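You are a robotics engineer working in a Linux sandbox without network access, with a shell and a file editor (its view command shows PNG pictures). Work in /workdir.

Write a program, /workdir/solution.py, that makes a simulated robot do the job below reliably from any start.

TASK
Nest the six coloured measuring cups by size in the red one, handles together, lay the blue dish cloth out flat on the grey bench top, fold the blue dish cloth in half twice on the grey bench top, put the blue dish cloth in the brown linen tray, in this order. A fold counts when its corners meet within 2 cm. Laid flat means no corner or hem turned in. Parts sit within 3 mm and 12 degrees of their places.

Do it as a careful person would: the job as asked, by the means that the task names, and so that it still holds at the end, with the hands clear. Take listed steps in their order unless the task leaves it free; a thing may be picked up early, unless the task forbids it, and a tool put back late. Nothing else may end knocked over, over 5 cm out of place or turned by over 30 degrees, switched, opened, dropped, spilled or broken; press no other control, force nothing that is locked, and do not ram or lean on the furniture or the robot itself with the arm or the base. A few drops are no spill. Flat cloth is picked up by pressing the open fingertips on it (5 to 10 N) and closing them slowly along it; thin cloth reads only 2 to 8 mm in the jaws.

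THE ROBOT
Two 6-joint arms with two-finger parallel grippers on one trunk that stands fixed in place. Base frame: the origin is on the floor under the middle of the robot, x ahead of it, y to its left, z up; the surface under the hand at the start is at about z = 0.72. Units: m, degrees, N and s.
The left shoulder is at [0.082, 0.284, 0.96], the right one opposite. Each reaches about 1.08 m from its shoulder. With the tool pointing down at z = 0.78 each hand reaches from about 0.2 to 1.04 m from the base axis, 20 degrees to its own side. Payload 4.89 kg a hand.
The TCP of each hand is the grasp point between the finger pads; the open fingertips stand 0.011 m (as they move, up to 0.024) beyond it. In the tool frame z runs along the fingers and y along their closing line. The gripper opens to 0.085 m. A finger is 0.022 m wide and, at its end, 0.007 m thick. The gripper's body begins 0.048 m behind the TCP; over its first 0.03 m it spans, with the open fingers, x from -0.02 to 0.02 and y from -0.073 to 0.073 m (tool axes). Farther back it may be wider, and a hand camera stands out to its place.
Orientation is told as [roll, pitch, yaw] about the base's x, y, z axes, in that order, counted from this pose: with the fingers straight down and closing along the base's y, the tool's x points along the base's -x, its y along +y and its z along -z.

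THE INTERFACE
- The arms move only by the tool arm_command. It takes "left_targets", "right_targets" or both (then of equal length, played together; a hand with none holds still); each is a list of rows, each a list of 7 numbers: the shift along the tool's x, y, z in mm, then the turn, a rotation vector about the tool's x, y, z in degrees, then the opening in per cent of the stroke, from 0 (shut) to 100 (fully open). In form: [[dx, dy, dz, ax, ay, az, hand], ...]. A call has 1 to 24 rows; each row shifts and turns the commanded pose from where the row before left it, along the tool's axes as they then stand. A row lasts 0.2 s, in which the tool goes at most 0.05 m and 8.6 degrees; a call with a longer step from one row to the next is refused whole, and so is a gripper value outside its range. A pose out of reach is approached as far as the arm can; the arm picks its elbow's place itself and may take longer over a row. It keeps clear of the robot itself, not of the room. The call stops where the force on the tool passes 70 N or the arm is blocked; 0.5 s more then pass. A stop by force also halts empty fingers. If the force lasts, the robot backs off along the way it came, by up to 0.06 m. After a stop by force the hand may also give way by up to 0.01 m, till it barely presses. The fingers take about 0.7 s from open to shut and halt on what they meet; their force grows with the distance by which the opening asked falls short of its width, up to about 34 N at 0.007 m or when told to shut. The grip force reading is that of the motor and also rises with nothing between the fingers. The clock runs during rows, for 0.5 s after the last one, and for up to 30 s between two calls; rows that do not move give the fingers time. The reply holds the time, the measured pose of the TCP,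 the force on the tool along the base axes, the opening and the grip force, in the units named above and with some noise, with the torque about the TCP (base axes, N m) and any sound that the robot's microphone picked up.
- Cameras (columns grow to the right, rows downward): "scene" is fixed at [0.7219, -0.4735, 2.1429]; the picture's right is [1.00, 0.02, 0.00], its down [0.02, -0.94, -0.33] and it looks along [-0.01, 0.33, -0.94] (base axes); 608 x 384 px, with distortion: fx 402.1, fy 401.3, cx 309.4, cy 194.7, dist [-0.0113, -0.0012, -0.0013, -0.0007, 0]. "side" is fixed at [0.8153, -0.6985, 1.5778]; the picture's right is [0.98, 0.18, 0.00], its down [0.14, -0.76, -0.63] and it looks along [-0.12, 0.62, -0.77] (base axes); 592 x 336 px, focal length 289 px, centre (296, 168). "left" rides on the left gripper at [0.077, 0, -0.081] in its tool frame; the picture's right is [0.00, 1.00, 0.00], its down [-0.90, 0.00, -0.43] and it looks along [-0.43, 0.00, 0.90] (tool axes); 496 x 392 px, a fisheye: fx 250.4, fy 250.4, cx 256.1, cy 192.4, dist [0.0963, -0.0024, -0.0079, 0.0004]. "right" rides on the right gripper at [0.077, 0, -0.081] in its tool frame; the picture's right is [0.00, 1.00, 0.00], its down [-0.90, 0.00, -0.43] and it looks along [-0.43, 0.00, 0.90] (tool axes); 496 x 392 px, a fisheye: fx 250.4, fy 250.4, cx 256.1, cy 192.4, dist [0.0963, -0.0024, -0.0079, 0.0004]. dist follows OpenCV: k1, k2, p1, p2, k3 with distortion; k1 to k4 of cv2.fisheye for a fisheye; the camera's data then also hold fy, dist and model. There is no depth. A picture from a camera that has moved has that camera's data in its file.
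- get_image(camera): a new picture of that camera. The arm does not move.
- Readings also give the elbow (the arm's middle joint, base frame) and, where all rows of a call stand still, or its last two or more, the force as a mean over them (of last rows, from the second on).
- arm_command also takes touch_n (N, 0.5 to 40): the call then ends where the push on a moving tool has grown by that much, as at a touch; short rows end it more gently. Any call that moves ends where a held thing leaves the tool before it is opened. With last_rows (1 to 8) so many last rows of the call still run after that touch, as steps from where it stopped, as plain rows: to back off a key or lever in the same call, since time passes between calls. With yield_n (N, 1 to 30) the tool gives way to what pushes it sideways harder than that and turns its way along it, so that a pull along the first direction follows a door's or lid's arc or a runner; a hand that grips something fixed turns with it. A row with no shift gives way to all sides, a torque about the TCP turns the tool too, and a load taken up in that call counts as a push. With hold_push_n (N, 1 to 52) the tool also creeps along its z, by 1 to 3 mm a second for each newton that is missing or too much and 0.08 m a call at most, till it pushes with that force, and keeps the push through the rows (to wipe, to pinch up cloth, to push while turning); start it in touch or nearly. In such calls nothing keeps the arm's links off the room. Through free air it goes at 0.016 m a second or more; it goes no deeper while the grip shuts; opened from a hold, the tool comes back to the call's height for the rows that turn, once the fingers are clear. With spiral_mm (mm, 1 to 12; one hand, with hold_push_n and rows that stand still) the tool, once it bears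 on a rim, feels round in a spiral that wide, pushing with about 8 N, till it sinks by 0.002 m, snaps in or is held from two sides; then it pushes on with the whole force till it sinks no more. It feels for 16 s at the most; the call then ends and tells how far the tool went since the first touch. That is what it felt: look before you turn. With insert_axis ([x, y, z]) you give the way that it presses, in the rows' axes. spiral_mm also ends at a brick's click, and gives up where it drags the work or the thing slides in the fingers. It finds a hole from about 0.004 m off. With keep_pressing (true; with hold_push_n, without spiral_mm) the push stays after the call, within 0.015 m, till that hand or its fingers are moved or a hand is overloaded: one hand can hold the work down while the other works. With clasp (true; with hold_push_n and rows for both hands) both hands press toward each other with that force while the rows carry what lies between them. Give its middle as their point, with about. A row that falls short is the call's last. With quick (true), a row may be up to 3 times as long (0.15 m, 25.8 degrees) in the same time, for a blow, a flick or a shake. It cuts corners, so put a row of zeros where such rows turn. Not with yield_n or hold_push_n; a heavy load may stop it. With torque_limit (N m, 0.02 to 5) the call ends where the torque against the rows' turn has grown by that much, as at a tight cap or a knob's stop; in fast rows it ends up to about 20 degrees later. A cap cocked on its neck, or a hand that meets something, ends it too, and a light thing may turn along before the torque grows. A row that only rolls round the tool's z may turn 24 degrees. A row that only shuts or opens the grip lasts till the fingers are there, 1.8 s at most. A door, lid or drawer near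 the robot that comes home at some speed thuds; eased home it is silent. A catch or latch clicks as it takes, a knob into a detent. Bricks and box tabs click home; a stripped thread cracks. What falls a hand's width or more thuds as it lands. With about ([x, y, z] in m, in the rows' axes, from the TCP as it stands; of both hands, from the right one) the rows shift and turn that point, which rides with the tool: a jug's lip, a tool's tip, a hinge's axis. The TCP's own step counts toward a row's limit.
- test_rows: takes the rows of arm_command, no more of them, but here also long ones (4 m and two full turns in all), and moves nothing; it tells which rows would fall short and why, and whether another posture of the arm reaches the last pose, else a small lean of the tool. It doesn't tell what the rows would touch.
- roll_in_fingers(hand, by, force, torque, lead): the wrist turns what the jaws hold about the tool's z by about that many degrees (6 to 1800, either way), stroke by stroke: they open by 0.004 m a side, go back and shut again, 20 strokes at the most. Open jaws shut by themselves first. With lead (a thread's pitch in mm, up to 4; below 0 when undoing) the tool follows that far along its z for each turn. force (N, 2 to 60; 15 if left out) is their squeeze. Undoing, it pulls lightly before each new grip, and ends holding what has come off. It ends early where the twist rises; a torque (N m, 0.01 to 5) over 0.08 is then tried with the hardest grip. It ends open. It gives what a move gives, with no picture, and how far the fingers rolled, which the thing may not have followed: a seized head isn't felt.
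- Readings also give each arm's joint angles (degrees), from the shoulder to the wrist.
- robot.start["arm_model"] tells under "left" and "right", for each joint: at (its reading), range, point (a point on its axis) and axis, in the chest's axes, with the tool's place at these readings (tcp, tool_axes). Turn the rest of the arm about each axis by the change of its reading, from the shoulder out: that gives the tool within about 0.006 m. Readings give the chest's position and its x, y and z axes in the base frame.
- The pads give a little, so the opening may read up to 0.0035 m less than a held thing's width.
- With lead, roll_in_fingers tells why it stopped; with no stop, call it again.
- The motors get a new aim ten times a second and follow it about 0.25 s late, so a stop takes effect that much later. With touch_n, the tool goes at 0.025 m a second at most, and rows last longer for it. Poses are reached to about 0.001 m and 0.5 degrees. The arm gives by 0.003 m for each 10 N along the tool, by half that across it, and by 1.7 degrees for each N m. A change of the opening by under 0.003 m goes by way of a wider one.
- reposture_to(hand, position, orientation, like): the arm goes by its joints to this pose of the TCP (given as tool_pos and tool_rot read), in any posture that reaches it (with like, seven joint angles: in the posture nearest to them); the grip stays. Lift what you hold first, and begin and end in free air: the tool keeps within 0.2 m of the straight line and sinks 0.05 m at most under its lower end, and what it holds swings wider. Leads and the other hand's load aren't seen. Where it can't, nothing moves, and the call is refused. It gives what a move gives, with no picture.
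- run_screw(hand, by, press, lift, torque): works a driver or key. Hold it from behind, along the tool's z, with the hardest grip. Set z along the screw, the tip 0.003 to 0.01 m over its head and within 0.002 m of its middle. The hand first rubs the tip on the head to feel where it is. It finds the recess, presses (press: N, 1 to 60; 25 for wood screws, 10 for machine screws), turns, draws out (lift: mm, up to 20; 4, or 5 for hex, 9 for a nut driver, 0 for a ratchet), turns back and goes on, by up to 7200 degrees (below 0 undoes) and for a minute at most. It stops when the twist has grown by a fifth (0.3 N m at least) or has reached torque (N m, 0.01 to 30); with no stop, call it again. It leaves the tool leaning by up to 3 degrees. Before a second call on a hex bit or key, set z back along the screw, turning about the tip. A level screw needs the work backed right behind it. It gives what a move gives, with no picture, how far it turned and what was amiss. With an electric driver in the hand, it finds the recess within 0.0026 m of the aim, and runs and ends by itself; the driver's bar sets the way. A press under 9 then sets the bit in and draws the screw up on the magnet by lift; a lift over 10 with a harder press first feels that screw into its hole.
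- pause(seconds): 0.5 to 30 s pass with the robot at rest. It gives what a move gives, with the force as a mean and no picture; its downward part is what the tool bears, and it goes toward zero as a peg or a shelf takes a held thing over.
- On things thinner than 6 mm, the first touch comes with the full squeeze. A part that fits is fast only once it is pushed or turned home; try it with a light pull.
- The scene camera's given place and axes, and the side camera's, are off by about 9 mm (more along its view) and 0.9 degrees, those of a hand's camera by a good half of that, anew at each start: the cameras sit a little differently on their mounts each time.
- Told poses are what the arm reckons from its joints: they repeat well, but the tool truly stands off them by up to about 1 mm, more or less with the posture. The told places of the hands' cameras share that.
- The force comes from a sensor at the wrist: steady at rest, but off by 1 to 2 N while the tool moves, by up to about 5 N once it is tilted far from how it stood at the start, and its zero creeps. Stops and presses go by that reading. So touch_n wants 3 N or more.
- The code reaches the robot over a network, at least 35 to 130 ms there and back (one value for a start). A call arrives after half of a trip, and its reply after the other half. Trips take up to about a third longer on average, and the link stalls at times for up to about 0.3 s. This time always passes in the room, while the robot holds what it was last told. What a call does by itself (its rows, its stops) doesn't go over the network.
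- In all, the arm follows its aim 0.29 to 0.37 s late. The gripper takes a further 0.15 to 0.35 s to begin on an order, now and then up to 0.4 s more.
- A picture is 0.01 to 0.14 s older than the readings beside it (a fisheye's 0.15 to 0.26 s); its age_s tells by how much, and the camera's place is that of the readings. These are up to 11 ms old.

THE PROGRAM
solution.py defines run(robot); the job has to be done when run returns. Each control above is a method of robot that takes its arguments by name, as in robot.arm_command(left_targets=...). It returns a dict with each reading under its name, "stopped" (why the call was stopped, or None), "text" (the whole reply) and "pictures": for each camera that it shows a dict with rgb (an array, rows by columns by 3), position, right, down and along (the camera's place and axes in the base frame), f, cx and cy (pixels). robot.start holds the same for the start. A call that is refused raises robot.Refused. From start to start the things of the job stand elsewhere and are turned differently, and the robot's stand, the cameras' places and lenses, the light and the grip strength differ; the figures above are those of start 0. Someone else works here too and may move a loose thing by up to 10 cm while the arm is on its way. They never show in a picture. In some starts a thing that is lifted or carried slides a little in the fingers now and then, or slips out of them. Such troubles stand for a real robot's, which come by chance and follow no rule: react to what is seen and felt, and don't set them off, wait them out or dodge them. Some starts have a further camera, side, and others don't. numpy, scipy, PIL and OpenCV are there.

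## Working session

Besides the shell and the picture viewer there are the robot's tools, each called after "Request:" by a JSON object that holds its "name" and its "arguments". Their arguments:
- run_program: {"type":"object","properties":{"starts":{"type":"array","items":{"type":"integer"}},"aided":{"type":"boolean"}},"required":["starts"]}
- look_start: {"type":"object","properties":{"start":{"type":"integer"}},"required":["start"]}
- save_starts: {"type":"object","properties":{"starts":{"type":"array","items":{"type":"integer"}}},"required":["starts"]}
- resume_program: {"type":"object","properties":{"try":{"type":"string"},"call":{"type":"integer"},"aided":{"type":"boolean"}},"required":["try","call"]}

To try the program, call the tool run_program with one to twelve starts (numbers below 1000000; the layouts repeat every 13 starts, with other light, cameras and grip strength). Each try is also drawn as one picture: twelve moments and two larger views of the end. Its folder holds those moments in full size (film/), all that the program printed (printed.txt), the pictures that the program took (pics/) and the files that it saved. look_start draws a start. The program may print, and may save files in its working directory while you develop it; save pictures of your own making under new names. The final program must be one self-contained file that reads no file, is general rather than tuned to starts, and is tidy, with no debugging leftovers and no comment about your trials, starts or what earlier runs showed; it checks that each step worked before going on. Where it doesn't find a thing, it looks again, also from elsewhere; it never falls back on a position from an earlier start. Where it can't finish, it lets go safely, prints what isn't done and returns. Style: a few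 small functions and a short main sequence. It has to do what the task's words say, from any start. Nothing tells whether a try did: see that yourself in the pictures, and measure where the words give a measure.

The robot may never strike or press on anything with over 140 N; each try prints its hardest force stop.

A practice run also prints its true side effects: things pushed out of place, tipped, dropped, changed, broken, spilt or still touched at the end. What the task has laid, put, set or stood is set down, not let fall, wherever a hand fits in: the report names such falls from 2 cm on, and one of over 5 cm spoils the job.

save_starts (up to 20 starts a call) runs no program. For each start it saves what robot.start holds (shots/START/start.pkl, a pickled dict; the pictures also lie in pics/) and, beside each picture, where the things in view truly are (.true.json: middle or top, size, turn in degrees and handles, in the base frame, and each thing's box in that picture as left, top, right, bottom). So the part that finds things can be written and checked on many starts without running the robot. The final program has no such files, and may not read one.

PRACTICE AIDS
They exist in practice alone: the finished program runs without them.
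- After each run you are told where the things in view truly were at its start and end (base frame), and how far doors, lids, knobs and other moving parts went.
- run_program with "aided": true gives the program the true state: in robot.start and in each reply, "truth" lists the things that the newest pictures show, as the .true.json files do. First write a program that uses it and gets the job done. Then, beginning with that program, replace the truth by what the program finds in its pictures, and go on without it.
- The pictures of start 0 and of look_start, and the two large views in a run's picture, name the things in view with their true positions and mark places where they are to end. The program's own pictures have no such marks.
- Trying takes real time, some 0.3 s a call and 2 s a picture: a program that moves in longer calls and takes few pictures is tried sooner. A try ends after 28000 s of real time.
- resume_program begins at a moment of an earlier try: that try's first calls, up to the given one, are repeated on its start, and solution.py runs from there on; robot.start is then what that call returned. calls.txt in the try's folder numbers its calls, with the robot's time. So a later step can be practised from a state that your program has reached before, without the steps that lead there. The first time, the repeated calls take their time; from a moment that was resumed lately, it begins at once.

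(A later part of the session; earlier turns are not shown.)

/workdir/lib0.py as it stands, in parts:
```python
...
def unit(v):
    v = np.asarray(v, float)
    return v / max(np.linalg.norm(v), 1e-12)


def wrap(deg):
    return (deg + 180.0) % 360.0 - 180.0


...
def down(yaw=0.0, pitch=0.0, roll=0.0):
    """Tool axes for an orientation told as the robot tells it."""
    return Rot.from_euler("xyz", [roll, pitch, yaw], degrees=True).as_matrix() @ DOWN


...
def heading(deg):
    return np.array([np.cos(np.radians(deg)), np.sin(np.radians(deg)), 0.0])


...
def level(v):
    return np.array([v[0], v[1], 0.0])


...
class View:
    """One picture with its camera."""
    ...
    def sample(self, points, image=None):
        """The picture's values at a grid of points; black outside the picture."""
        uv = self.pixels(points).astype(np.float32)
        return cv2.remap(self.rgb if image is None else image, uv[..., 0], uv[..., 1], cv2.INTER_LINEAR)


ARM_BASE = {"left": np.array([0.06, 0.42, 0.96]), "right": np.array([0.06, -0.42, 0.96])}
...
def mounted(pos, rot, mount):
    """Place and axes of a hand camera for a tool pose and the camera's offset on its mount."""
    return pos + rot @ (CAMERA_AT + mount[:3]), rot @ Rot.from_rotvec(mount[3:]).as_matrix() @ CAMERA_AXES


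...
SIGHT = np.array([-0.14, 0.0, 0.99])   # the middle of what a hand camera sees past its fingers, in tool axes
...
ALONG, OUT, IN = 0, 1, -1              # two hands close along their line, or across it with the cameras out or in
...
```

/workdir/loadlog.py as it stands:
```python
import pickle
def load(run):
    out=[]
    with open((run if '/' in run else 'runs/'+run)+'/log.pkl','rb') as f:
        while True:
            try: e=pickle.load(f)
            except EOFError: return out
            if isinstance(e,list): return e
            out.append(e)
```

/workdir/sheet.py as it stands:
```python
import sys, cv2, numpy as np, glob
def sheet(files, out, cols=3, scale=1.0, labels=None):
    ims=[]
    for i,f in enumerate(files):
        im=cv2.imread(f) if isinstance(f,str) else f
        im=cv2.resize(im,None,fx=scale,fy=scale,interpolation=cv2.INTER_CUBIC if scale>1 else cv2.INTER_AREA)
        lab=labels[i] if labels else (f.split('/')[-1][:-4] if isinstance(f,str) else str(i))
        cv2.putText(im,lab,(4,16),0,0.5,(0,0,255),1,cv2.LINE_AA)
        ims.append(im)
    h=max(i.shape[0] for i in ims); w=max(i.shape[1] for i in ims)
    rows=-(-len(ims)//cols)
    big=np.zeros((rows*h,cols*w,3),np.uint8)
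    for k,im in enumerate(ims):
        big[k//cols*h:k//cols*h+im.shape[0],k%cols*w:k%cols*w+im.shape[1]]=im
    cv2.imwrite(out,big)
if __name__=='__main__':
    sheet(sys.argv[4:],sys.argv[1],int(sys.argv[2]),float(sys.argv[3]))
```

```bash
cd /workdir && cat src/cup_see.py; cat mock.py; cat sm.sh; cat tops.py; cat row.py
```

```text
Kind = namedtuple("Kind", "radius hue spread vivid pale")   # least saturation: as a rule, and under glare
CUPS = {"red": Kind(0.043, 4, 15, 0.42, 0.22), "orange": Kind(0.039, 31, 15, 0.68, 0.48),
        "yellow": Kind(0.035, 59, 14, 0.58, 0.26), "green": Kind(0.031, 110, 34, 0.3, 0.15),
        "blue": Kind(0.027, 220, 28, 0.3, 0.18), "purple": Kind(0.023, 284, 36, 0.19, 0.11)}
CUP_HEIGHT, WALL, TAPER, NEST_STEP = 0.056, 0.003, 0.004, 0.004
HANDLE = np.array([0.098, 0.009, 0.003])               # reach from the cup's axis, half width, thickness
Cup = namedtuple("Cup", "name rim axes nested fit", defaults=(False, 0))   # axes: x along the handle, z out of the mouth
ROUND = np.stack([heading(a) for a in np.arange(3.75, 360, 7.5)])


def ramp(x, width):
    return np.clip(x / width + 0.5, 0, 1)


class Colours:
    """Hue, saturation and light of a picture, with its colour cast taken out."""

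    def __init__(self, view):
        self.view = view
        self.rgb = cv2.GaussianBlur(view.rgb.astype(np.float32), (0, 0), 0.7) + 6
        self.light = np.log(self.rgb).mean(axis=2)
        tint = np.log(self.rgb) - self.light[..., None]
        pale = (np.abs(tint).max(axis=2) < 0.2) & (self.light > np.median(self.light) - 0.5)
        red, green, blue = np.moveaxis(tint - (np.median(tint[pale], axis=0) if pale.any() else 0), 2, 0)
        chroma = red - (green + blue) / 2 + 0.866j * (green - blue)
        self.hue, self.vivid = np.angle(chroma, deg=True), np.abs(chroma)
        self.black = ramp(np.percentile(self.light, 80) - 0.6 - self.light, 0.2) * ramp(0.25 - self.vivid, 0.1)
        self.like = functools.cache(self.like)

    def like(self, hue, spread, vivid):
        return ramp(spread - np.abs(wrap(self.hue - hue)), spread / 2) * ramp(self.vivid - vivid, vivid / 2)

    def own(self, kind):
        return self.like(kind.hue, kind.spread, kind.vivid)

    def tinge(self, kind):
        return self.like(kind.hue, kind.spread, kind.pale)


def cup_parts(cup):
    """Points that span the cup's body, and its handle."""
    ring = ROUND[::2] * CUPS[cup.name].radius
    foot = ring if cup.nested else ring - TAPER * ROUND[::2] - CUP_HEIGHT * UP
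    tab = np.array([[x, y, z] for x in (ring[0, 0], HANDLE[0]) for y in (-HANDLE[1], HANDLE[1]) for z in (0, -HANDLE[2])])
    return [cup.rim + part @ cup.axes.T for part in (np.vstack([ring, foot]), tab)]


def silhouette(view, cup, shrink=1):
    """A picture with 1 on the cup's body and 2 on its handle."""
    canvas = np.zeros(np.array(view.rgb.shape[:2]) // shrink, np.uint8)
    for label, part in enumerate(cup_parts(cup), 1):
        cv2.fillConvexPoly(canvas, cv2.convexHull((view.pixels(part) * 8 / shrink).astype(np.int32)), label, shift=3)
    return canvas


def cup_outline(cup, eye):
    """The cup's edges as seen from the eye, in its own frame: points, ways along and into it, and which are the mouth's."""
    radius = CUPS[cup.name].radius
    eye = (eye - cup.rim) @ cup.axes
    cone = radius + TAPER * eye[2] / CUP_HEIGHT
    front, tangent = ROUND @ eye > cone, np.cross(UP, ROUND)
    rim = (~front if eye[2] > 0 else front) & ((ROUND[:, 0] < 0) | (np.abs(ROUND[:, 1]) * radius > HANDLE[1] + 0.002))
    foot = (front if eye[2] > -CUP_HEIGHT else ~front) & (not cup.nested)
    edges = [(radius * way, along, -way, 0) for way, along in zip(ROUND[rim], tangent[rim])]
    edges += [((radius - TAPER) * way - CUP_HEIGHT * UP, along, -way * (eye[2] < -CUP_HEIGHT) + UP * (way @ eye > cone), 0)
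              for way, along in zip(ROUND[foot], tangent[foot])]
    if eye[2] > 0:
        edges += [((radius - WALL) * way, along, way, 1) for way, along in zip(ROUND, tangent)]
    for side in (1, -1):
        if np.hypot(*eye[:2]) > 1.1 * abs(cone) and not cup.nested:
            way = heading(bearing(eye) + side * np.degrees(np.arccos(cone / np.hypot(*eye[:2]))))
            slant = TAPER * way + CUP_HEIGHT * UP
            edges += [(radius * way - t * slant, unit(slant), -way, 0) for t in np.linspace(0.15, 0.85, 5)]
        low = HANDLE[2] * ((side * eye[1] > HANDLE[1]) == (eye[2] > 0))
        edges += [([x, side * HANDLE[1], -low], [1, 0, 0], [0, -side, 0], 0)
                  for x in np.linspace(radius + 0.008, HANDLE[0] - 0.004, 7)]
        low = HANDLE[2] * ((eye[0] > HANDLE[0]) == (eye[2] > 0))
        edges += [([HANDLE[0], side * y, -low], [0, 1, 0], [-1, 0, 0], 0) for y in (0.002, 0.005)]
    return [np.array(column, float) for column in zip(*edges)]


def moved(cup, x):
    return cup._replace(rim=cup.rim + x[:3], axes=Rot.from_rotvec(x[3:6]).as_matrix() @ cup.axes)


def find_edges(colours, kind, uv, normal, mouth, span):
    """How far along each normal the cup's edge shows, and how clear it is."""
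    steps = np.arange(-span - 2, span + 2.1, 0.5)
    places = uv[:, None] + steps[:, None] * normal[:, None]
    line = np.stack([value_at(colours.rgb[..., c], places) for c in range(3)])
    slopes = 4 * np.gradient(line, axis=2)[..., 4:-4] / (line[..., :-8] + line[..., 8:]).mean(axis=0)
    own, tinge = value_at(colours.own(kind), places), value_at(colours.tinge(kind), places)
    outer = np.linalg.norm(slopes, axis=0) * tinge[:, :-8] * (1 - own[:, 8:]) * (1.4 - tinge[:, 8:])
    inner = np.maximum(-slopes.mean(axis=0), 0) * 1.7 * np.maximum(tinge[:, :-8], tinge[:, 8:])
    steps, clear = steps[4:-4], np.where(mouth[:, None] > 0, inner, outer) * (1 - value_at(colours.black, places)[:, 8:])
    peak = steps[np.argmax(np.sqrt(clear) * np.exp(-0.5 * (steps / span) ** 2), axis=1)]
    near = np.abs(steps - peak[:, None]) <= 1.5
    plain = np.gradient(line, axis=2)[..., 4:-4]
    plain = np.where(mouth[:, None] > 0, -plain.mean(axis=0), np.linalg.norm(plain, axis=0) * (clear > 0.3 * clear.max(axis=1, keepdims=True, where=near, initial=0))) * near
    top = np.maximum(plain - 0.6 * plain.max(axis=1, keepdims=True), 1e-9 * near)
    return top @ steps / top.sum(axis=1), np.clip((clear * near).max(axis=1) / 0.06, 0, 1)


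def lowest(cup):
    return min(part[:, 2].min() for part in cup_parts(cup._replace(nested=False)))


def refine_cup(colours, cup, spans=(8, 5, 3, 2), floor=None, upright=False, turning=True):
    """The cup's pose fitted to the edges near it; fit is the share of its outline that the picture bears out."""
    view = colours.view
    blind = cv2.dilate((colours.black > 0.5).astype(np.float32), np.ones((3, 3)))
    blind[[0, 1, -2, -1]] = blind[:, [0, 1, -2, -1]] = 1
    for span in spans:
        points, along, inward, mouth = cup_outline(cup, view.pos)
        uv, normal = edge_normals(view, cup.rim + points @ cup.axes.T, along @ cup.axes.T, inward @ cup.axes.T)
        off, clear = find_edges(colours, CUPS[cup.name], uv, normal, mouth, span)
        shown = value_at(blind, uv + normal * 2) + value_at(blind, uv) < 0.5

        def misfit(x):
            trial = moved(cup, x)
            shift = np.sum((view.pixels(trial.rim + points @ trial.axes.T) - uv) * normal, axis=1)
            return (shift + x[6 + mouth.astype(int)] - off) * clear * shown

        expected, weights = np.zeros(8), np.array([30, 30, 30, 8, 8, 3 if turning else 1e4, 3, 3.0])
        if floor is not None:
            expected[2], weights[2] = floor + 0.006 - lowest(cup), 200
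        if upright:
            expected[3:5], weights[3:5] = np.cross(cup.axes[:, 2], UP)[:2], 1e3
        x, left = solve(misfit, np.zeros(8), 0.25 * span, (expected, weights), rounds=3)
        cup = moved(cup, x)
    return cup._replace(fit=np.sum(clear * shown * (np.abs(left) < 0.9)) / max(shown.sum(), 30))


@functools.cache
def cup_postures():
    """The ways in which a cup may rest, as groups of axes: upright, leaning a little or far, lying, upside down."""
    ways = range(0, 360, 45)
    groups = [[(0, 0)], [(20, way) for way in ways], [(40, way) for way in ways], [(86, 77)], [(86, -77)],
              [(86, way) for way in (130, 180, 230)], [(180, 0)]]
    return [[turn(UP, yaw) @ turn(heading(way + 90), tilt) for yaw in range(0, 360, 15 if len(leans) > 1 else 5)
             for tilt, way in leans] for leans in groups]


def cup_blobs(colours, name, floor):
    """Patches of a cup's colour that are about its size: each one's mask, thickest pixel and thickness."""
    view, kind = colours.view, CUPS[name]
    mask = cv2.morphologyEx((colours.own(kind) > 0.5).astype(np.uint8), cv2.MORPH_OPEN, np.ones((2, 2)))
    labels, _ = ndimage.label(cv2.dilate(mask, np.ones((3, 3))))
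    for label in 1 + np.argsort(-np.bincount(labels[mask > 0])[1:])[:4]:
        blob = mask * (labels == label)
        near = view.on_plane(np.argwhere(blob).mean(axis=0)[::-1], floor + CUP_HEIGHT)
        size = kind.radius * view.focal[0] / np.linalg.norm(near - view.pos)
        if blob.sum() > 0.8 * size ** 2:
            pad = int(size) + 1
            grown = ndimage.binary_fill_holes(ndimage.distance_transform_edt(np.pad(blob, pad) == 0) < size / 2)
            closed = ndimage.distance_transform_edt(grown)[pad:-pad, pad:-pad]
            if 0.6 < closed.max() / size - 0.5 < 1.6:
                yield closed > size / 2, np.argwhere(closed > 0.93 * closed.max()).mean(axis=0)[::-1], size


def find_cup(colours, name, floor, nested=False):
    """Searches the whole picture for a cup; gives the best fit, or None."""
    view, found = colours.view, []
    for blob, middle, size in cup_blobs(colours, name, floor):
        shrink = int(max(1, size // 10))
        rows, cols = np.array(blob.shape) // shrink * shrink
        seen, known, tinge = (a[:rows:shrink, :cols:shrink] for a in (blob, colours.black < 0.5, colours.tinge(CUPS[name])))

        def overlap(cup):
            parts = silhouette(view, cup, shrink)
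            handle = tinge[(parts == 2) & known]
            return (np.count_nonzero(parts * seen) / np.count_nonzero((parts * known) | seen)
                    + 0.3 * (handle.sum() + 2) / (len(handle) + 5))

        def placed(axes):
            inside = CUP_HEIGHT / 2 * (1 - 0.8 * axes[2, 2]) * axes[:, 2]
            return Cup(name, view.on_plane(middle, floor + 0.006 - lowest(Cup(name, inside, axes))) + inside, axes, nested)

        spans = np.maximum(size * np.array([0.3, 0.2, 0.15, 0.1, 0.05, 0]), 2).round()
        for k, group in enumerate(cup_postures()[:1 if nested else None]):
            cup = refine_cup(colours, max(map(placed, group), key=overlap), spans, floor, upright=k == 0)
            found.append((cup.fit + overlap(cup) + 0.1 * cup.axes[2, 2] + 0.06 * (k == 0), cup))
    return max(found, key=lambda entry: entry[0])[1] if found else None


def tilt_of(cup):
    return np.degrees(np.arccos(np.clip(cup.axes[2, 2], -1, 1)))
"""Kinematic smoke test: mock.py START [flat] -- runs solution.py on a fake robot with a planar picture of the start."""
import sys, os, pickle, json, glob, runpy
sys.path.insert(0, '/workdir')
from lib0 import *
n = int(sys.argv[1]); mode = sys.argv[2] if len(sys.argv) > 2 else 'heap'
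S = pickle.load(open(f'/workdir/shots/{n}/start.pkl', 'rb'))
T = {}
for f in glob.glob(f'/workdir/shots/{n}/pics/*.true.json'):
    for t in json.load(open(f))['things']: T[t['name']] = t
class Refused(Exception): pass
class Mock:
    Refused = Refused
    def __init__(s):
        s.start = dict(S, mock=True); s.start['truth'] = list(T.values()); s.now = {k: v for k, v in S.items() if k != 'pictures'}; s.calls = 0
        s.pose = {h: [np.array(S[h + '_tool_pos']), down(*np.array(S[h + '_tool_rot'])[::-1])] for h in HANDS}
    def reply(s, **k):
        s.calls += 1
        if s.calls > 1500: raise SystemExit('too many calls')
        for h in HANDS:
            s.now[h + '_tool_pos'] = s.pose[h][0].tolist(); s.now[h + '_tool_rot'] = Rot.from_matrix(s.pose[h][1] @ DOWN).as_euler('xyz', degrees=True).tolist()
        return {**s.now, 'stopped': None, 'text': '', 'pictures': {}, 'truth': s.start['truth'], **k}
    def arm_command(s, left_targets=None, right_targets=None, quick=False, **k):
        assert set(k) <= {'touch_n', 'hold_push_n', 'last_rows', 'yield_n', 'spiral_mm', 'keep_pressing', 'about', 'insert_axis'}, k
        R = {h: r for h, r in zip(HANDS, (left_targets, right_targets)) if r is not None}
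        assert len({len(r) for r in R.values()}) == 1 and 1 <= len(next(iter(R.values()))) <= 24
        json.dumps(R); json.dumps(k)
        for i in range(len(next(iter(R.values())))):
            for h, rows in R.items():
                r = np.array(rows[i]); f = 3 if quick else 1
                assert np.linalg.norm(r[:3]) <= 50 * f and np.linalg.norm(r[3:6]) <= 8.6 * f and 0 <= r[6] <= 100, r
                p, m = s.pose[h]; s.pose[h] = [p + m @ r[:3] / 1000, m @ Rot.from_rotvec(r[3:6], degrees=True).as_matrix()]
                s.now[h + '_finger_gap'] = max(r[6] / 100 * 0.0852, 0.002)
                j = list(s.now[h + '_joint angles']); j[-1] -= OUTWARD[h] * r[5]; s.now[h + '_joint angles'] = j
                if abs(j[-1]) > 178 and False or abs(wrist_roll(h, *s.pose[h])) > 175: print('roll', s.calls, h)
                if stretch(h, *s.pose[h]) > 0.815: print('reach', s.calls, h, s.pose[h][0].round(3), round(stretch(h, *s.pose[h]), 3))
            if room_between(s.pose) < 0: print('crowd', s.calls, round(room_between(s.pose), 3), [s.pose[h][0].round(2) for h in HANDS])
            s.now['time_s'] += 0.2
        s.now['time_s'] += 0.6
        return s.reply()
    def pause(s, seconds): return s.reply()
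    def get_image(s, camera):
        p = dict(S['pictures'][camera])
        if camera in HANDS:
            mount = find_mount(p)[0] if camera not in MOUNT else MOUNT[camera]; MOUNT[camera] = mount
            v = View(p); v.pos, v.axes = mounted(*s.pose[camera], mount)
            h, w = v.rgb.shape[:2]; pts = v.on_plane(np.stack(np.meshgrid(np.arange(w), np.arange(h)), -1), 0.73)
            im = View(S['pictures']['side' if 'side' in S['pictures'] else 'scene']).sample(pts)
            if mode == 'flat':
                c = np.array(T['blue dish cloth']['centre']); u = (pts - c) @ heading(3) + SIDE / 2; t = (pts - c) @ heading(93) + SIDE / 2
                inside = (u > 0) & (u < SIDE) & (t > 0) & (t < SIDE); b = stripes(t)[..., None]
                im[inside] = (b * [48, 79, 130] + (1 - b) * 150)[inside]
            p['rgb'] = im
        return {'pictures': {camera: p}, 'truth': s.start['truth']}
MOUNT = {}
os.makedirs('/tmp/mock', exist_ok=True); os.chdir('/tmp/mock'); os.system('rm -f /tmp/mock/*')
m = Mock(); runpy.run_path('/workdir/solution.py')['run'](m); print('calls', m.calls, 'time', round(m.now['time_s']))
#!/bin/bash
# sm.sh rundirs : short cloth log
for d in "$@"; do echo "== $d"; sed -n '/^NESTED/,$p' $d/out.txt | sed 's/np.float64//g; s/[(),]//g; s/'"'"'//g; s/ None//g; s/plan facing/F/' | grep -v '^taut.* 0.[0-9]*$' | awk '/^pinch/{printf " | pinch %s %s", $3,$6; next} /^taut/{printf " | %s %s", $1,$2; next} {printf "\n%s", substr($0,1,210)}'; echo; done
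import sys,glob,cv2,numpy as np
# tops.py OUT SCALE pattern rundirs : one row per run
out,scale,pat=sys.argv[1],float(sys.argv[2]),sys.argv[3]
rows=[]
for d in sys.argv[4:]:
    fs=sorted(f for p in pat.split(',') for f in glob.glob(d+'/top_*_'+p+'.png')); r=[]
    for f in fs:
        im=cv2.resize(cv2.imread(f),(int(281*scale),)*2,interpolation=cv2.INTER_AREA)
        cv2.putText(im,d.split('start')[-1]+' '+f.split('top_')[-1][:-4],(2,12),0,0.42,(0,0,255),1); r.append(im)
    if r: rows.append(np.hstack(r))
W=1900; lines=[]
for r in rows:
    for k in range(0,r.shape[1],W//r.shape[0]*r.shape[0]):
        part=r[:,k:k+W//r.shape[0]*r.shape[0]]
        if lines and lines[-1].shape[1]+part.shape[1]+8<=W and k==0: lines[-1]=np.hstack([lines[-1],np.full((part.shape[0],8,3),255,np.uint8),part])
        else: lines.append(part)
w=max(l.shape[1] for l in lines)
cv2.imwrite(out,np.vstack([np.pad(l,((0,2),(0,w-l.shape[1]),(0,0))) for l in lines]))
"""row.py SCALE run idx... : logged pictures side by side -> view/a.png"""
import sys,pickle,cv2,numpy as np
from sheet import sheet
from loadlog import load
L=load(sys.argv[2]); ims=[];labs=[]
for i in map(int,sys.argv[3:]):
    tag,cam,r=L[i]; im=r['pictures'][cam]['rgb'][:,:,::-1].astype(np.float32)
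    if cam=='side': im=cv2.resize(im[20:270,90:406],(496,392),interpolation=cv2.INTER_CUBIC)
    ims.append(np.clip(im*min(2,235/np.percentile(im,99)),0,255).astype(np.uint8)); labs.append(f'#{i} {tag} {cam}')
s=float(sys.argv[1]); sheet(ims,'view/a.png',min(len(ims),int(1950/(496*s))),s,labs)
```

```bash
cd /workdir && ls runs | tail -12; cat runs/035_*/out.txt | cut -c1-200; echo; cat runs/031_*/out.txt | cut -c1-200; cat layers.py
```

```text
029_start156
029_start157
029_start158
029_start159
029_start160
029_start161
030_start8
031_start8
032_start8
033_start0
034_start8
035_start8
#3 start     7   10   1 |   -4   -5   3 |   -5   -3   5 |    4   -4   6 | 19 85.3 [0.477, 0.034] [0.562, -0.039, 0.724] 240.5
#4 slide    12   -4   1 |   -5    4   4 |   -3    5   6 |   -3   -5   7 | 19 85.6 [0.708, -0.028] [0.653, -0.125, 0.724] 252.3
SEE 0 #5 staged t 256.4 area 0.264 [] ('open', 0.28, [3, 9, 9, 16, 18, 19], 0.743) None
BOX staged [0.652, -0.127] yaw 14.0 depth 0.176 width 0.176 filled 0.94 [[0.72, -0.033, 0.721], [0.703, -0.025, 0.724], [0.705, -0.024, 0.726], [0.705, -0.033, 0.727]]
[0.6543, -0.1327, 0.72] -74.6499
pinch {'right': (0.0036, np.float64(0.7479))} 263.4 None
#6 taken    13   -2   1 |   -4    6   3 |   -3    7   5 |   -4  -10   7 | 20 3.2 [0.7, -0.034] [0.65, -0.128, 0.738] 265.0
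#7 up       12   -2   1 |   -4    6   3 |   -4    6   5 |   -4  -10   7 | 19 3.2 [0.711, -0.064] [0.662, -0.156, 0.747] 267.3
pic 8 up left 267.3 ([[0.723, -0.066, 0.721], [0.707, -0.059, 0.723], [0.707, -0.058, 0.725], [0.707, -0.075, 0.727]], 0.22, 0.81)
#9 rim      13   -1   1 |   -4    6   3 |   -3    7   5 |   -4  -10   9 | 21 3.2 [0.734, -0.144] [0.683, -0.234, 0.747] 270.2
pic 10 rim left 270.2 ([[0.747, -0.145, 0.721], [0.73, -0.138, 0.723], [0.731, -0.137, 0.725], [0.73, -0.154, 0.729]], 0.22, 0.81)
#11 mid      11    4   1 |   -1    3   2 |   -3    5   3 |   -7  -10  14 | 26 3.2 [0.758, -0.226] [0.705, -0.314, 0.752] 273.7
pic 12 mid left 273.7 ([[0.769, -0.223, 0.721], [0.757, -0.224, 0.722], [0.755, -0.222, 0.723], [0.751, -0.237, 0.734]], 0.23, 0.793)
#13 laid      9    7   6 |   -1    3  10 |   -5    5  11 |   -4  -16  12 | 27 3.2 [0.77, -0.281] [0.723, -0.381, 0.731] 276.8
pic 14 laid left 276.8 ([[0.779, -0.274, 0.726], [0.769, -0.278, 0.73], [0.765, -0.276, 0.731], [0.766, -0.297, 0.732]], 0.26, 0.76)
SEE 1 #15 tray t 284.0 area 0.253 [] ('open', 0.26, [4, 11, 15, 19, 20, 26], 0.758) None
BOX tray [0.723, -0.378] yaw 18.4 depth 0.175 width 0.170 filled 0.94 [[0.779, -0.274, 0.726], [0.769, -0.277, 0.73], [0.765, -0.276, 0.731], [0.766, -0.296, 0.731]]
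#16 end       9    7   6 |   -1    4  10 |   -5    5  11 |   -4  -15  11 | 26 40.0 [0.77, -0.281] [0.723, -0.381, 0.73] 284.0

#3 strip     3 -167   2 |   -2 -167   1 |    0  170   1 |    0  164   6 | 337 [85.3, 85.3] [0.1, -0.242] 163.5
pinch {'left': (0.004, np.float64(0.7483)), 'right': (0.0064, np.float64(0.7481))} 180.6 None
#4 hang     12    7  50 |    7   -2  46 |   -3    0  44 |  -17   -4  54 | 31 [3.6, 3.6] [-0.001, 0.078] 189.0
#5 edge1     2    7   1 |   -1   -1   3 |   -2   -1   5 |    1   -7   7 | 15 [3.6, 3.6] [-0.144, 0.075] 192.8
#6 hang     18    7  49 |    4   -3  45 |   -6    1  47 |  -15   -4  57 | 36 [3.6, 3.6] [-0.006, 0.08] 196.3
#7 edge2     5    8   1 |   -2   -1   3 |   -3   -1   5 |    2   -6   7 | 16 [3.6, 3.6] [-0.144, 0.077] 200.0
#8 hang     18    7  50 |    5   -3  45 |   -7    1  48 |  -17   -5  58 | 38 [3.6, 3.6] [-0.009, 0.081] 203.6
#9 edge3     2    8   1 |   -2   -2   5 |   -3   -1   7 |    4   -5   8 | 15 [3.6, 3.6] [-0.145, 0.078] 207.5
#10 hang     19   10  35 |    6   -3  23 |   -5    1  23 |  -20   -9  27 | 44 [3.6, 3.6] [0.023, 0.076] 211.8
#11 toward    0    8   5 |    9   -5   1 |    3   -3   1 |  -11   -2   1 | 20 [3.6, 3.6] [0.144, 0.082] 215.8
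#12 hang     13    9  47 |    9   -5  38 |   -3   -2  39 |  -20   -3  54 | 36 [3.6, 3.6] [-0.012, 0.076] 220.0
#13 edge1     7   10   1 |   -5   -4   4 |   -6   -2   5 |    3   -4   7 | 19 [3.6, 3.2] [-0.146, 0.075] 223.7
SEE 0 #14 fold2 t 232.5 area 0.263 [] ('open', 0.27, [3, 9, 9, 15, 18, 19], 0.742) None
BOX fold2 [0.564, -0.04] yaw 2.1 depth 0.177 width 0.178 filled 0.93 [[0.484, 0.045, 0.721], [0.473, 0.03, 0.723], [0.472, 0.032, 0.725], [0.481, 0.031, 0.726]]
#15 end       7   10   1 |   -4   -5   3 |   -5   -3   5 |    4   -4   6 | 19 [40.4, 40.4] [-0.087, -0.146] 232.5
import sys, numpy as np
from loadlog import load
def cl(e):
    return next((t for t in e[2].get('truth', []) if t['name'] == 'blue dish cloth'), None)
for d in sys.argv[1:]:
    L = load(d); order = None; n = 0
    for i, e in enumerate(L):
        c = cl(e)
        if not c: continue
        oc = np.array(c['own_corners'])
        if c['lies_open'] > 0.95:
            rel = oc - oc.mean(0); far = np.argsort(rel[:, 0]); near, far = far[:2], far[2:]
            near = near[np.argsort(rel[near, 1])]; far = far[np.argsort(rel[far, 1])]
            order = [far[0], near[0], near[1], far[1]]; n = 0
        elif e[0] in ('hang', 'laid', 'taken') and order is not None:
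            n += 1
            r = ((oc[order] - oc.mean(0) * [1, 1, 0] - [0, 0, 0.72]) * 1000).round().astype(int)
            if n in (2, 3, 4): print(d[-3:], i, e[0], ['', '', '1', '2', '2'][n], ' '.join('%4d %4d %3d |' % tuple(v) for v in r), [round(1000 * e[2][h + '_finger_gap'], 1) for h in ('left', 'right')], np.round(oc.mean(0)[:2] - (np.array(e[2]['left_tool_pos']) + e[2]['right_tool_pos'])[:2] / 2, 3))
```

```bash
cd /workdir && ./sm.sh runs/029_start161 | cut -c1-230 | head -70; cat corners.py; cat zoom.py
```

```text
== runs/029_start161

NESTED 161.8
SEE 0 #24 p t 165.4 area 0.208 [85 84 83] open 0.23 [186 93 32 230] 0.787 F 1 yaw -43 span 0.230/0.280 away 1 | pinch 0.0075 0.0075
SEE 1 #25 p t 206.8 area 0.447 [99] open 0.47 [327 289 129 272] 0.753 F 1 yaw 57 span 0.235/0.235 away 1 | pinch 0.0023 0.0075
SEE 2 #26 p t 241.2 area 0.421 [95 78] open 0.43 [268 261 211 119] 0.76 F 1 yaw -66 span 0.225/0.280 away 1 | pinch 0.0064 0.0055 | taut 0.259
SEE 3 #27 p t 281.3 area 0.611 [99 97] open 0.66 [260 183 233 256] 0.753 F 0 yaw -4 span 0.170/0.240 away 0 | pinch 0.0041 0.0023 | taut 0.1782
SEE 4 #28 p t 309.9 area 0.731 [98 93 95 82] open 0.75 [236 319 220 318] 0.749 F 1 yaw 98 span 0.280/0.280 away 1 | pinch 0.0067 0.0052
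SEE 5 #29 p t 350.3 area 0.698 [98 98 88] open 0.72 [227 320 168 338] 0.764 F 0 yaw -3 span 0.228/0.240 away 0 | pinch 0.0023 0.0023
SEE 6 #30 open t 382.9 area 0.946 [98 96 94 86] open 0.97 [299 293 300 334] 0.737
CLOSE #31 395.1 [299 293 300 334] 0.737 seen 318 1.0:11 0.4:185 0.0:2332 1.0:2-1
CLOSE #35 435.6 [300 296 304 331] 0.737 
SEE 7 #39 p t 439.4 area 0.950 [93 94 88 80] open 0.99 [300 296 304 331] 0.737 F 0 yaw 0 span 0.228/0.240 away 1 | pinch 0.0043 0.0
SEE 8 #40 p t 458.6 area 0.931 [98 90 90 83] open 0.96 [293 284 303 335] 0.737 F 0 yaw 2 span 0.228/0.240 away 0 | pinch 0.0023 0.0023
SEE 9 #41 p t 491.5 area 0.907 [93 96 90 84] open 0.96 [328 300 285 277] 0.746 F 0 yaw 3 span 0.228/0.240 away 1 | pinch 0.0061 0.0023
SEE 10 #42 open t 521.9 area 0.957 [98 97 97 85] open 0.99 [335 306 298 333] 0.728
CLOSE #43 534.3 [335 306 298 333] 0.728 seen 322 1.0:02 1.0:-22 0.0:2130 0.9:51
CLOSE #47 562.0 [335 306 302 334] 0.726 
SEE 11 #51 p t 565.8 area 0.962 [98 92 96 82] open 1.0 [335 306 302 334] 0.726 F 0 yaw -3 span 0.228/0.240 away 0 | pinch 0.0023 0.0029
SEE 12 #52 open t 594.7 area 0.957 [98 97 97 86] open 1.0 [333 304 302 336] 0.728
CLOSE #53 607.3 [333 304 302 336] 0.728 seen 325 1.0:-12 1.0:-11 0.0:2231 1.0:2-1
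CLOSE #57 634.8 [336 305 305 333] 0.727 
SEE 13 #61 p t 638.5 area 0.962 [93 97 89 85] open 1.0 [336 305 305 333] 0.727 F 0 yaw 1 span 0.229/0.240 away 1 | pinch 0.0087 0.0023
SEE 14 #62 open t 669.3 area 0.970 [98 97 96 90] open 1.0 [337 312 315 334] 0.729
CLOSE #63 681.6 [337 312 315 334] 0.729 seen 333 1.0:02 1.0:-32 0.0:1922 1.0:2-1
CLOSE #67 709.1 [337 310 317 335] 0.731 
SEE 15 #71 p t 712.9 area 0.970 [99 92 95 91] open 1.0 [337 310 317 335] 0.731 F 0 yaw -3 span 0.227/0.240 away 0 | pinch 0.0023 0.0023
SEE 16 #72 p t 740.4 area 0.905 [93 98 89 91] open 0.96 [334 312 296 277] 0.746 F 0 yaw 2 span 0.230/0.240 away 1 | pinch 0.0043 0.0023
SEE 17 #73 open t 771.0 area 0.965 [98 97 96 92] open 1.0 [336 313 314 335] 0.73
CLOSE #74 783.5 [336 313 314 335] 0.73 seen 329 1.0:11 1.0:-12 0.0:2017 0.9:40
CLOSE #78 811.0 [335 316 318 335] 0.728 
SEE 18 #82 p t 814.7 area 0.968 [98 96 91 89] open 0.99 [335 316 318 335] 0.728 F 0 yaw 0 span 0.228/0.240 away 0 | pinch 0.0023 0.002
!!SHORT left 833.7 [0.57 0.0627 0.7505] [0.9121 0.0624 1.0604] stopped in row 4 right hand: the held thing left the tool; the commanded pose is now the measured one 0.0023 [2.5 -0.4 2.4]
!!SHORT right 833.7 [0.57 -0.1768 0.7505] [0.9156 -0.1771 1.0601] stopped in row 4 right hand: the held thing left the tool; the commanded pose is now the measured one 0.0 [0.7 -0.5 0.0]
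!!SHORT right 835.2 [0.52 -0.4 1.0] [0.9174 -0.1769 1.1655] 0.0 [-0.1 -0.9 -0.4]
!!SHORT left 844.5 [0.9856 -0.0512 0.852] [0.9855 -0.0512 0.7851] 0.0441 [2.3 1.4 2.2]
!!SHORT right 844.5 [0.9171 -0.1771 1.2554] [0.9158 -0.1767 1.168] 0.0447 [-0.8 -0.3 -0.1]
SEE 19 #83 p t 849.0 area 0.320 [91] open 0.36 [150 159 279 323] 0.765 F 1 yaw -76 span 0.274/0.280 away 1 | pinch 0.0087 0.0012
!!SHORT left 876.4 [0.62 0.0778 1.1645] [0.8878 -0.0638 0.929] stopped in row 15 right hand: the held thing left the tool; the commanded pose is now the measured one 0.0043 [1.6 -0.2 0.3]
!!SHORT right 876.4 [0.62 -0.1912 1.1645] [0.6379 -0.1386 0.929] stopped in row 15 right hand: the held thing left the tool; the commanded pose is now the measured one 0.0 [1.1 -1.6 -0.6]
!!SHORT left 877.8 [0.8878 -0.0638 1.029] [0.8855 -0.0661 1.0102] 0.0043 [0.3 0.1 1.3]
!!SHORT right 877.8 [0.52 -0.4 1.0] [0.637 -0.1378 1.0287] 0.0 [0.1 -0.3 -0.1]
SEE 20 #85 p t 893.6 area 0.232 [] open 0.26 [63 18 196 137] 0.792 | pinch 0.0064 
FETCH right [0.8699 -0.1605 0.721] True
SEE 21 #87 p t 930.0 area 0.301 [] open 0.33 [65 208 105 273] 0.764 F 1 yaw 59 span 0.240/0.280 away 1 | pinch 0.0064 0.002
SEE 22 #89 p t 987.1 area 0.446 [98 81 76] open 0.47 [193 315 227 298] 0.754 F 0 yaw 34 span 0.222/0.240 away 0 | pinch 0.0023 0.0029
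SEE 23 #90 open t 1017.2 area 0.937 [98 98 97 92] open 0.97 [328 320 308 336] 0.733
CLOSE #91 1029.2 [328 320 308 336] 0.733 seen 318 1.0:-12 1.0:21 1.0:-4-1 0.0:1713
CLOSE #95 1058.1 [328 329 320 336] 0.732 seen 324 1.0:-22 0.9:21 1.0:-4-1 0.4:93
SEE 24 #99 p t 1061.7 area 0.946 [98 93 97 87] open 0.98 [328 329 320 336] 0.732 F 0 yaw 3 span 0.228/0.240 away 1 | pinch 0.002 0.0023
SEE 25 #100 open t 1092.3 area 0.938 [98 98 96 93] open 0.97 [331 333 321 324] 0.731
CLOSE #101 1105.1 [331 333 321 324] 0.731 seen 326 1.0:01 1.0:-11 0.1:03 0.8:63
CLOSE #105 1132.5 [331 333 323 322] 0.731 seen 323 1.0:02 1.0:-1-1 0.3:12 0.8:63
SEE 26 #109 p t 1136.2 area 0.939 [98 98 91 88] open 0.97 [331 333 323 322] 0.731 F 1 yaw -2 span 0.280/0.280 away 1 | pinch 0.0052 0.0061
import sys,numpy as np,cv2
from lib0 import *
from loadlog import load
# corners.py OUT run:idx ... : close-ups of the four true corners
def view_of(e):
    tag,hand,d=e; v=View(d['pictures'][hand])
    if 'mount' in d:
        r,p,y=d[hand+'_tool_rot']; v.pos,v.axes=mounted(np.array(d[hand+'_tool_pos']),down(y,p,r),d['mount'][0])
    return v,d
tiles=[];logs={}
for a in sys.argv[2:]:
    run,idx=a.split(':'); 
    if run not in logs: logs[run]=load('runs/'+run)
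    for i in idx.split(','):
        v,d=view_of(logs[run][int(i)]); c=[t for t in d['truth'] if t['name']=='blue dish cloth'][0]; oc=np.array(c['own_corners'])
        mid=oc.mean(0); mid[2]=0.721; top=TopView(v,mid); cs=find_corners(top); row=[]
        for k in oc:
            m=k+0.02*unit(mid-k); g=np.stack(np.mgrid[-55:55,-55:55],-1)*0.001
            pts=np.concatenate([m[:2]+g,np.full((110,110,1),0.721)],-1)
            im=v.sample(pts)[:,:,::-1].astype(np.float32); im=np.clip(im*230/np.percentile(im,97),0,255).astype(np.uint8)
            im=cv2.resize(im,None,fx=1.4,fy=1.4,interpolation=cv2.INTER_CUBIC)
            px=lambda q:tuple(int(round(x)) for x in ((q-m)[1::-1]*1000+55)*1.4)
            cv2.circle(im,px(k),2,(0,0,255),-1)
            n=min(cs,key=lambda s:np.linalg.norm(s.pos-k)); dd=np.linalg.norm((n.pos-k)[:2])
            cv2.putText(im,'%s:%s z%d f%d d%d'%(run[-3:],i,round((k[2]-0.72)*1000),n.fit*100,dd*1000),(1,10),0,0.36,(0,0,0),1)
            row.append(np.pad(im,((0,1),(0,1),(0,0))))
        tiles.append(np.pad(np.hstack(row),((0,0),(0,6),(0,0))))
while len(tiles)%3: tiles.append(tiles[0]*0)
cv2.imwrite(sys.argv[1],np.vstack([np.hstack(tiles[i:i+3]) for i in range(0,len(tiles),3)]))
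"""zoom.py OUT COLS SCALE run:idx[:x,y,reach] ... rectified pictures of logged views"""
import sys,pickle
from lib0 import *
from sheet import sheet
from loadlog import load
def logged(run,idx):
    tag,cam,r=load(run)[idx]
    v=View(r['pictures'][cam])
    if 'mount' in r:
        ro=r[cam+'_tool_rot']; v.pos,v.axes=mounted(np.array(r[cam+'_tool_pos']),down(ro[2],ro[1],ro[0]),r['mount'][0])
    return v,r
if __name__=='__main__':
    ims=[];labs=[]
    for a in sys.argv[4:]:
        p=a.split(':'); v,r=logged(p[0],int(p[1]))
        c=[t for t in r.get('truth',[]) if t['name']=='blue dish cloth']
        x,y,R=map(float,p[2].split(',')) if len(p)>2 else (*c[0]['centre'][:2],0.21)
        g=np.stack(np.meshgrid(np.arange(x-R,x+R,R/210),np.arange(y-R,y+R,R/210),indexing='ij'),-1)
        im=v.sample(np.dstack([g,np.full(g.shape[:2],0.721)]))[:,:,::-1].copy()
        for k in (c[0]['own_corners'] if c else []): cv2.circle(im,(int((k[1]-y+R)*210/R),int((k[0]-x+R)*210/R)),3,(0,0,255),1)
        ims.append(im);labs.append(a)
    sheet(ims,sys.argv[1],int(sys.argv[2]),float(sys.argv[3]),labs)
```

```bash
cd /workdir && cat > closeups.py <<'EOF'
"""closeups.py OUT run:first[,first..] : the four close looks that start at that log index, round the nearest true corner"""
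import sys
from lib0 import *
from loadlog import load
from zoom import logged
rows=[]
for a in sys.argv[2:]:
    run,idx=a.split(':'); L=load('runs/'+run)
    for i0 in map(int,idx.split(',')):
        row=[]
        for i in range(i0,i0+4):
            tag,cam,r=L[i]; v=View(r['pictures'][cam]); ro=r[cam+'_tool_rot']; v.pos,v.axes=mounted(np.array(r[cam+'_tool_pos']),down(ro[2],ro[1],ro[0]),r['mount'][0])
            c=next(t for e in L[i::-1] for t in e[2].get('truth',[]) if t['name']=='blue dish cloth'); oc=np.array(c['own_corners'])
            aim=v.pos+down(ro[2],ro[1],ro[0])@SIGHT*0.25
            k=oc[np.linalg.norm(oc-aim,axis=1).argmin()]; m=k+0.015*unit(level(oc.mean(0)-k))
            g=np.stack(np.mgrid[-115:115,-115:115],-1)*0.0005
            im=v.sample(np.concatenate([m[:2]+g,np.full((230,230,1),0.721)],-1))[:,:,::-1].astype(np.float32); im=np.clip(im*230/np.percentile(im,97),0,255).astype(np.uint8)
            cv2.circle(im,tuple(int(x) for x in (k-m)[1::-1]*2000+115),2,(0,0,255),-1); cv2.putText(im,'%s:%d z%d'%(run[-3:],i,(k[2]-0.72)*1000),(1,10),0,0.4,(0,0,0),1)
            row.append(np.pad(im,((0,1),(0,1),(0,0))))
        rows.append(np.pad(np.hstack(row),((0,0),(0,6),(0,0))))
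while len(rows)%2: rows.append(rows[0]*0)
cv2.imwrite(sys.argv[1],np.vstack([np.hstack(rows[i:i+2]) for i in range(0,len(rows),2)]))
EOF
python closeups.py view/a.png 029_start161:31,35,43,47,63,67,91,95
```

```text
(no output)
```

View /workdir/view/a.png

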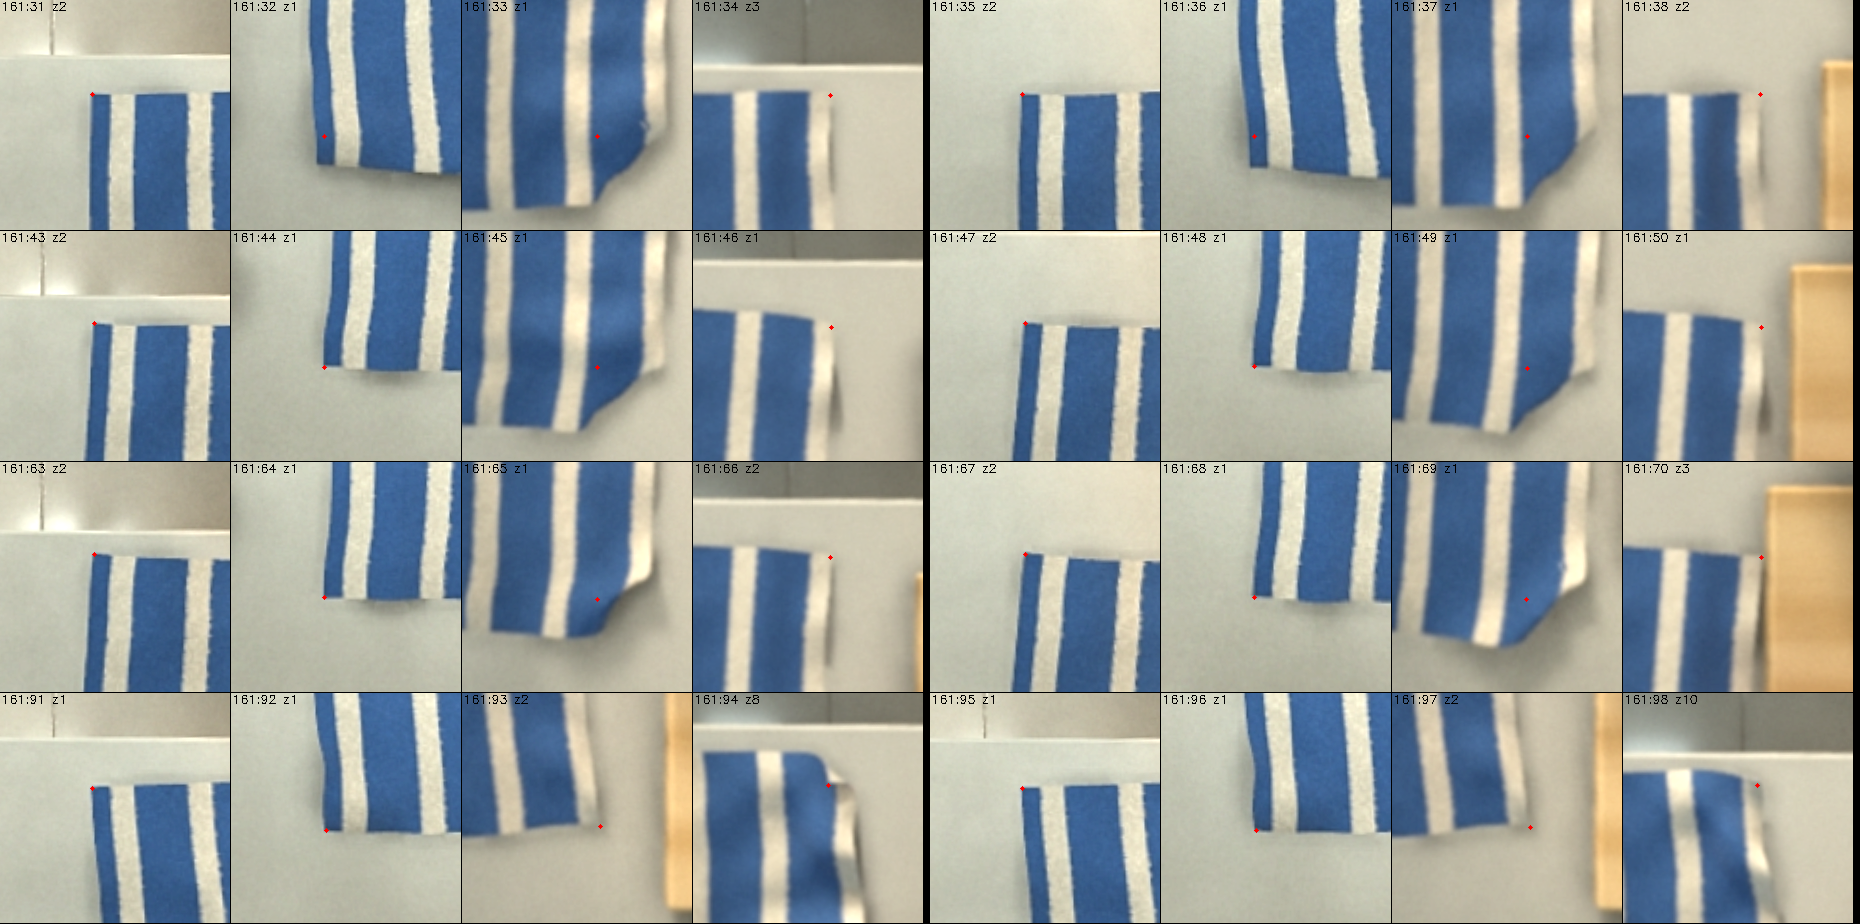

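```bash
cd /workdir && cat > trays.py <<'EOF'
import json,glob
from lib0 import *
for n in range(13):
    T={}
    for f in glob.glob(f'shots/{n}/pics/*.true.json'):
        for t in json.load(open(f))['things']: T[t['name']]=t
    e=T['grey bench top']['top'][0]-0.345; tr=T['linen tray']; m=np.array(tr['top']); yaw=wrap(4*tr['yaw'])/4
    b=T['drying board']['centre'][1]-0.125
    out=[]
    for way in (yaw-90,yaw):
        d=heading(way); S=m-0.245*d
        out.append('way %4d S %.2f %.2f r %.2f end r %.2f'%(way,S[0],S[1],np.linalg.norm((S-ARM_BASE['right'])[:2]),np.linalg.norm((m+0.055*d+0.14*d-ARM_BASE['right'])[:2])))
    print(n,'e %.3f board %.3f tray %.3f %.3f yaw %5.1f'%(e,b,m[0],m[1],yaw),*out, tr['size'], np.round(T['blue dish cloth']['centre'][:2],2))
print(list(T)); print(T['linen tray']); print(T['blue dish cloth'])
EOF
python trays.py; grep -n "scoop" -r old/*.py | head
```

```text
0 e 0.544 board 0.170 tray 0.818 -0.374 yaw  15.0 way  -75 S 0.75 -0.14 r 0.75 end r 0.82 way   15 S 0.58 -0.44 r 0.52 end r 0.95 [0.21, 0.21] [ 0.7 -0.1]
1 e 0.444 board 0.170 tray 0.718 -0.419 yaw   0.0 way  -90 S 0.72 -0.17 r 0.70 end r 0.69 way    0 S 0.47 -0.42 r 0.41 end r 0.85 [0.21, 0.21] [ 0.61 -0.1 ]
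2 e 0.444 board 0.270 tray 0.749 -0.273 yaw  23.0 way  -67 S 0.65 -0.05 r 0.70 end r 0.77 way   23 S 0.52 -0.37 r 0.47 end r 0.90 [0.21, 0.21] [ 0.65 -0.01]
3 e 0.494 board 0.220 tray 0.717 -0.298 yaw   5.0 way  -85 S 0.70 -0.05 r 0.73 end r 0.68 way    5 S 0.47 -0.32 r 0.43 end r 0.86 [0.21, 0.21] [ 0.63 -0.03]
4 e 0.544 board 0.170 tray 0.884 -0.346 yaw -11.0 way -101 S 0.93 -0.11 r 0.93 end r 0.80 way  -11 S 0.64 -0.30 r 0.60 end r 1.02 [0.21, 0.21] [ 0.82 -0.11]
5 e 0.544 board 0.170 tray 0.832 -0.434 yaw -38.0 way -128 S 0.98 -0.24 r 0.94 end r 0.67 way  -38 S 0.64 -0.28 r 0.59 end r 0.94 [0.21, 0.21] [ 0.71 -0.07]
6 e 0.394 board 0.220 tray 0.591 -0.346 yaw  25.0 way  -65 S 0.49 -0.12 r 0.52 end r 0.62 way   25 S 0.37 -0.45 r 0.31 end r 0.72 [0.21, 0.21] [ 0.64 -0.02]
7 e 0.394 board 0.220 tray 0.712 -0.358 yaw -15.0 way -105 S 0.78 -0.12 r 0.78 end r 0.61 way  -15 S 0.48 -0.29 r 0.43 end r 0.84 [0.21, 0.21] [ 0.66 -0.07]
8 e 0.444 board 0.170 tray 0.728 -0.390 yaw  15.0 way  -75 S 0.66 -0.15 r 0.66 end r 0.74 way   15 S 0.49 -0.45 r 0.43 end r 0.86 [0.21, 0.21] [ 0.71 -0.09]
9 e 0.444 board 0.170 tray 0.648 -0.357 yaw  11.0 way  -79 S 0.60 -0.12 r 0.62 end r 0.64 way   11 S 0.41 -0.40 r 0.35 end r 0.79 [0.21, 0.21] [ 0.73 -0.07]
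10 e 0.544 board 0.170 tray 0.796 -0.427 yaw  20.0 way  -70 S 0.71 -0.20 r 0.69 end r 0.82 way   20 S 0.57 -0.51 r 0.51 end r 0.92 [0.21, 0.21] [ 0.74 -0.04]
11 e 0.544 board 0.170 tray 0.870 -0.423 yaw -31.0 way -121 S 1.00 -0.21 r 0.96 end r 0.73 way  -31 S 0.66 -0.30 r 0.61 end r 0.98 [0.21, 0.21] [ 0.72 -0.07]
12 e 0.444 board 0.170 tray 0.727 -0.394 yaw -34.0 way -124 S 0.86 -0.19 r 0.84 end r 0.57 way  -34 S 0.52 -0.26 r 0.49 end r 0.83 [0.21, 0.21] [ 0.61 -0.07]
['orange nesting cup', 'yellow nesting cup', 'green nesting cup', 'blue nesting cup', 'purple nesting cup', 'blue dish cloth', 'grey bench top', 'linen tray', 'drying board', 'red nesting cup', 'brown linen tray']
{'name': 'linen tray', 'top': [0.727, -0.394, 0.725], 'size': [0.21, 0.21], 'yaw': -124.0}
{'name': 'blue dish cloth', 'centre': [0.609, -0.072, 0.744], 'corners': [[0.61, -0.188, 0.73], [0.699, -0.007, 0.734], [0.649, 0.066, 0.728], [0.55, -0.148, 0.757]], 'top_z': 0.79, 'own_corners': [[0.556, -0.075, 0.721], [0.601, -0.155, 0.721], [0.615, -0.127, 0.721], [0.649, 0.063, 0.721]], 'lies_open': 0.22, 'box': [-8, 132, 112, 218]}
old/exp12.py:1:def scoop(lip, yaw, lean, gap):
old/exp12.py:8:    rig.move({h: [(rig.pos(h) + [0.1, 0, 0.13], None, None), (rig.pos(h) + [0.12, 0, 0.2], None, None), scoop(start + 0.05 * UP, yaw, 35, 0), scoop(start, yaw, 35, 0)] + STILL}, step=0.025)
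old/exp12.py:10:    rig.move({h: [scoop(level(start + (end - start) * t) + (end[2] + 0.132 * (1 - t ** 1.8)) * UP, yaw, 35, 0) for t in np.linspace(0.08, 1, 12)] + STILL}, step=0.04)
old/exp12.py:12:    rig.move({h: [scoop(end, yaw, 35, g) for g in (0.015, 0.03, 0.045, 0.045)]})
old/exp12.py:19:    rig.move({h: [scoop(lip - 0.045 * a + 0.08 * UP, yaw, lean, 0.04), scoop(lip - 0.045 * a, yaw, lean, 0.04)]})
old/exp12.py:20:    rig.move({h: [scoop(lip, yaw, lean, 0.04)] + STILL}, step=0.01)
old/exp12.py:22:    rig.move({h: [scoop(lip, yaw, lean, g) for g in np.linspace(0.035, 0, 8)] + STILL * 2})
old/exp13.py:1:def scoop(h, lip, yaw, lean, gap, splay=0.0):
old/exp13.py:7:    S = lambda p, g=0.0: scoop(h, p, yaw, 35, g, splay)
old/exp13.py:19:    A = lambda d, z, g: scoop('left', nose + 0.062 * s + d * a + z * UP, yaw, 35, g, 20)
```

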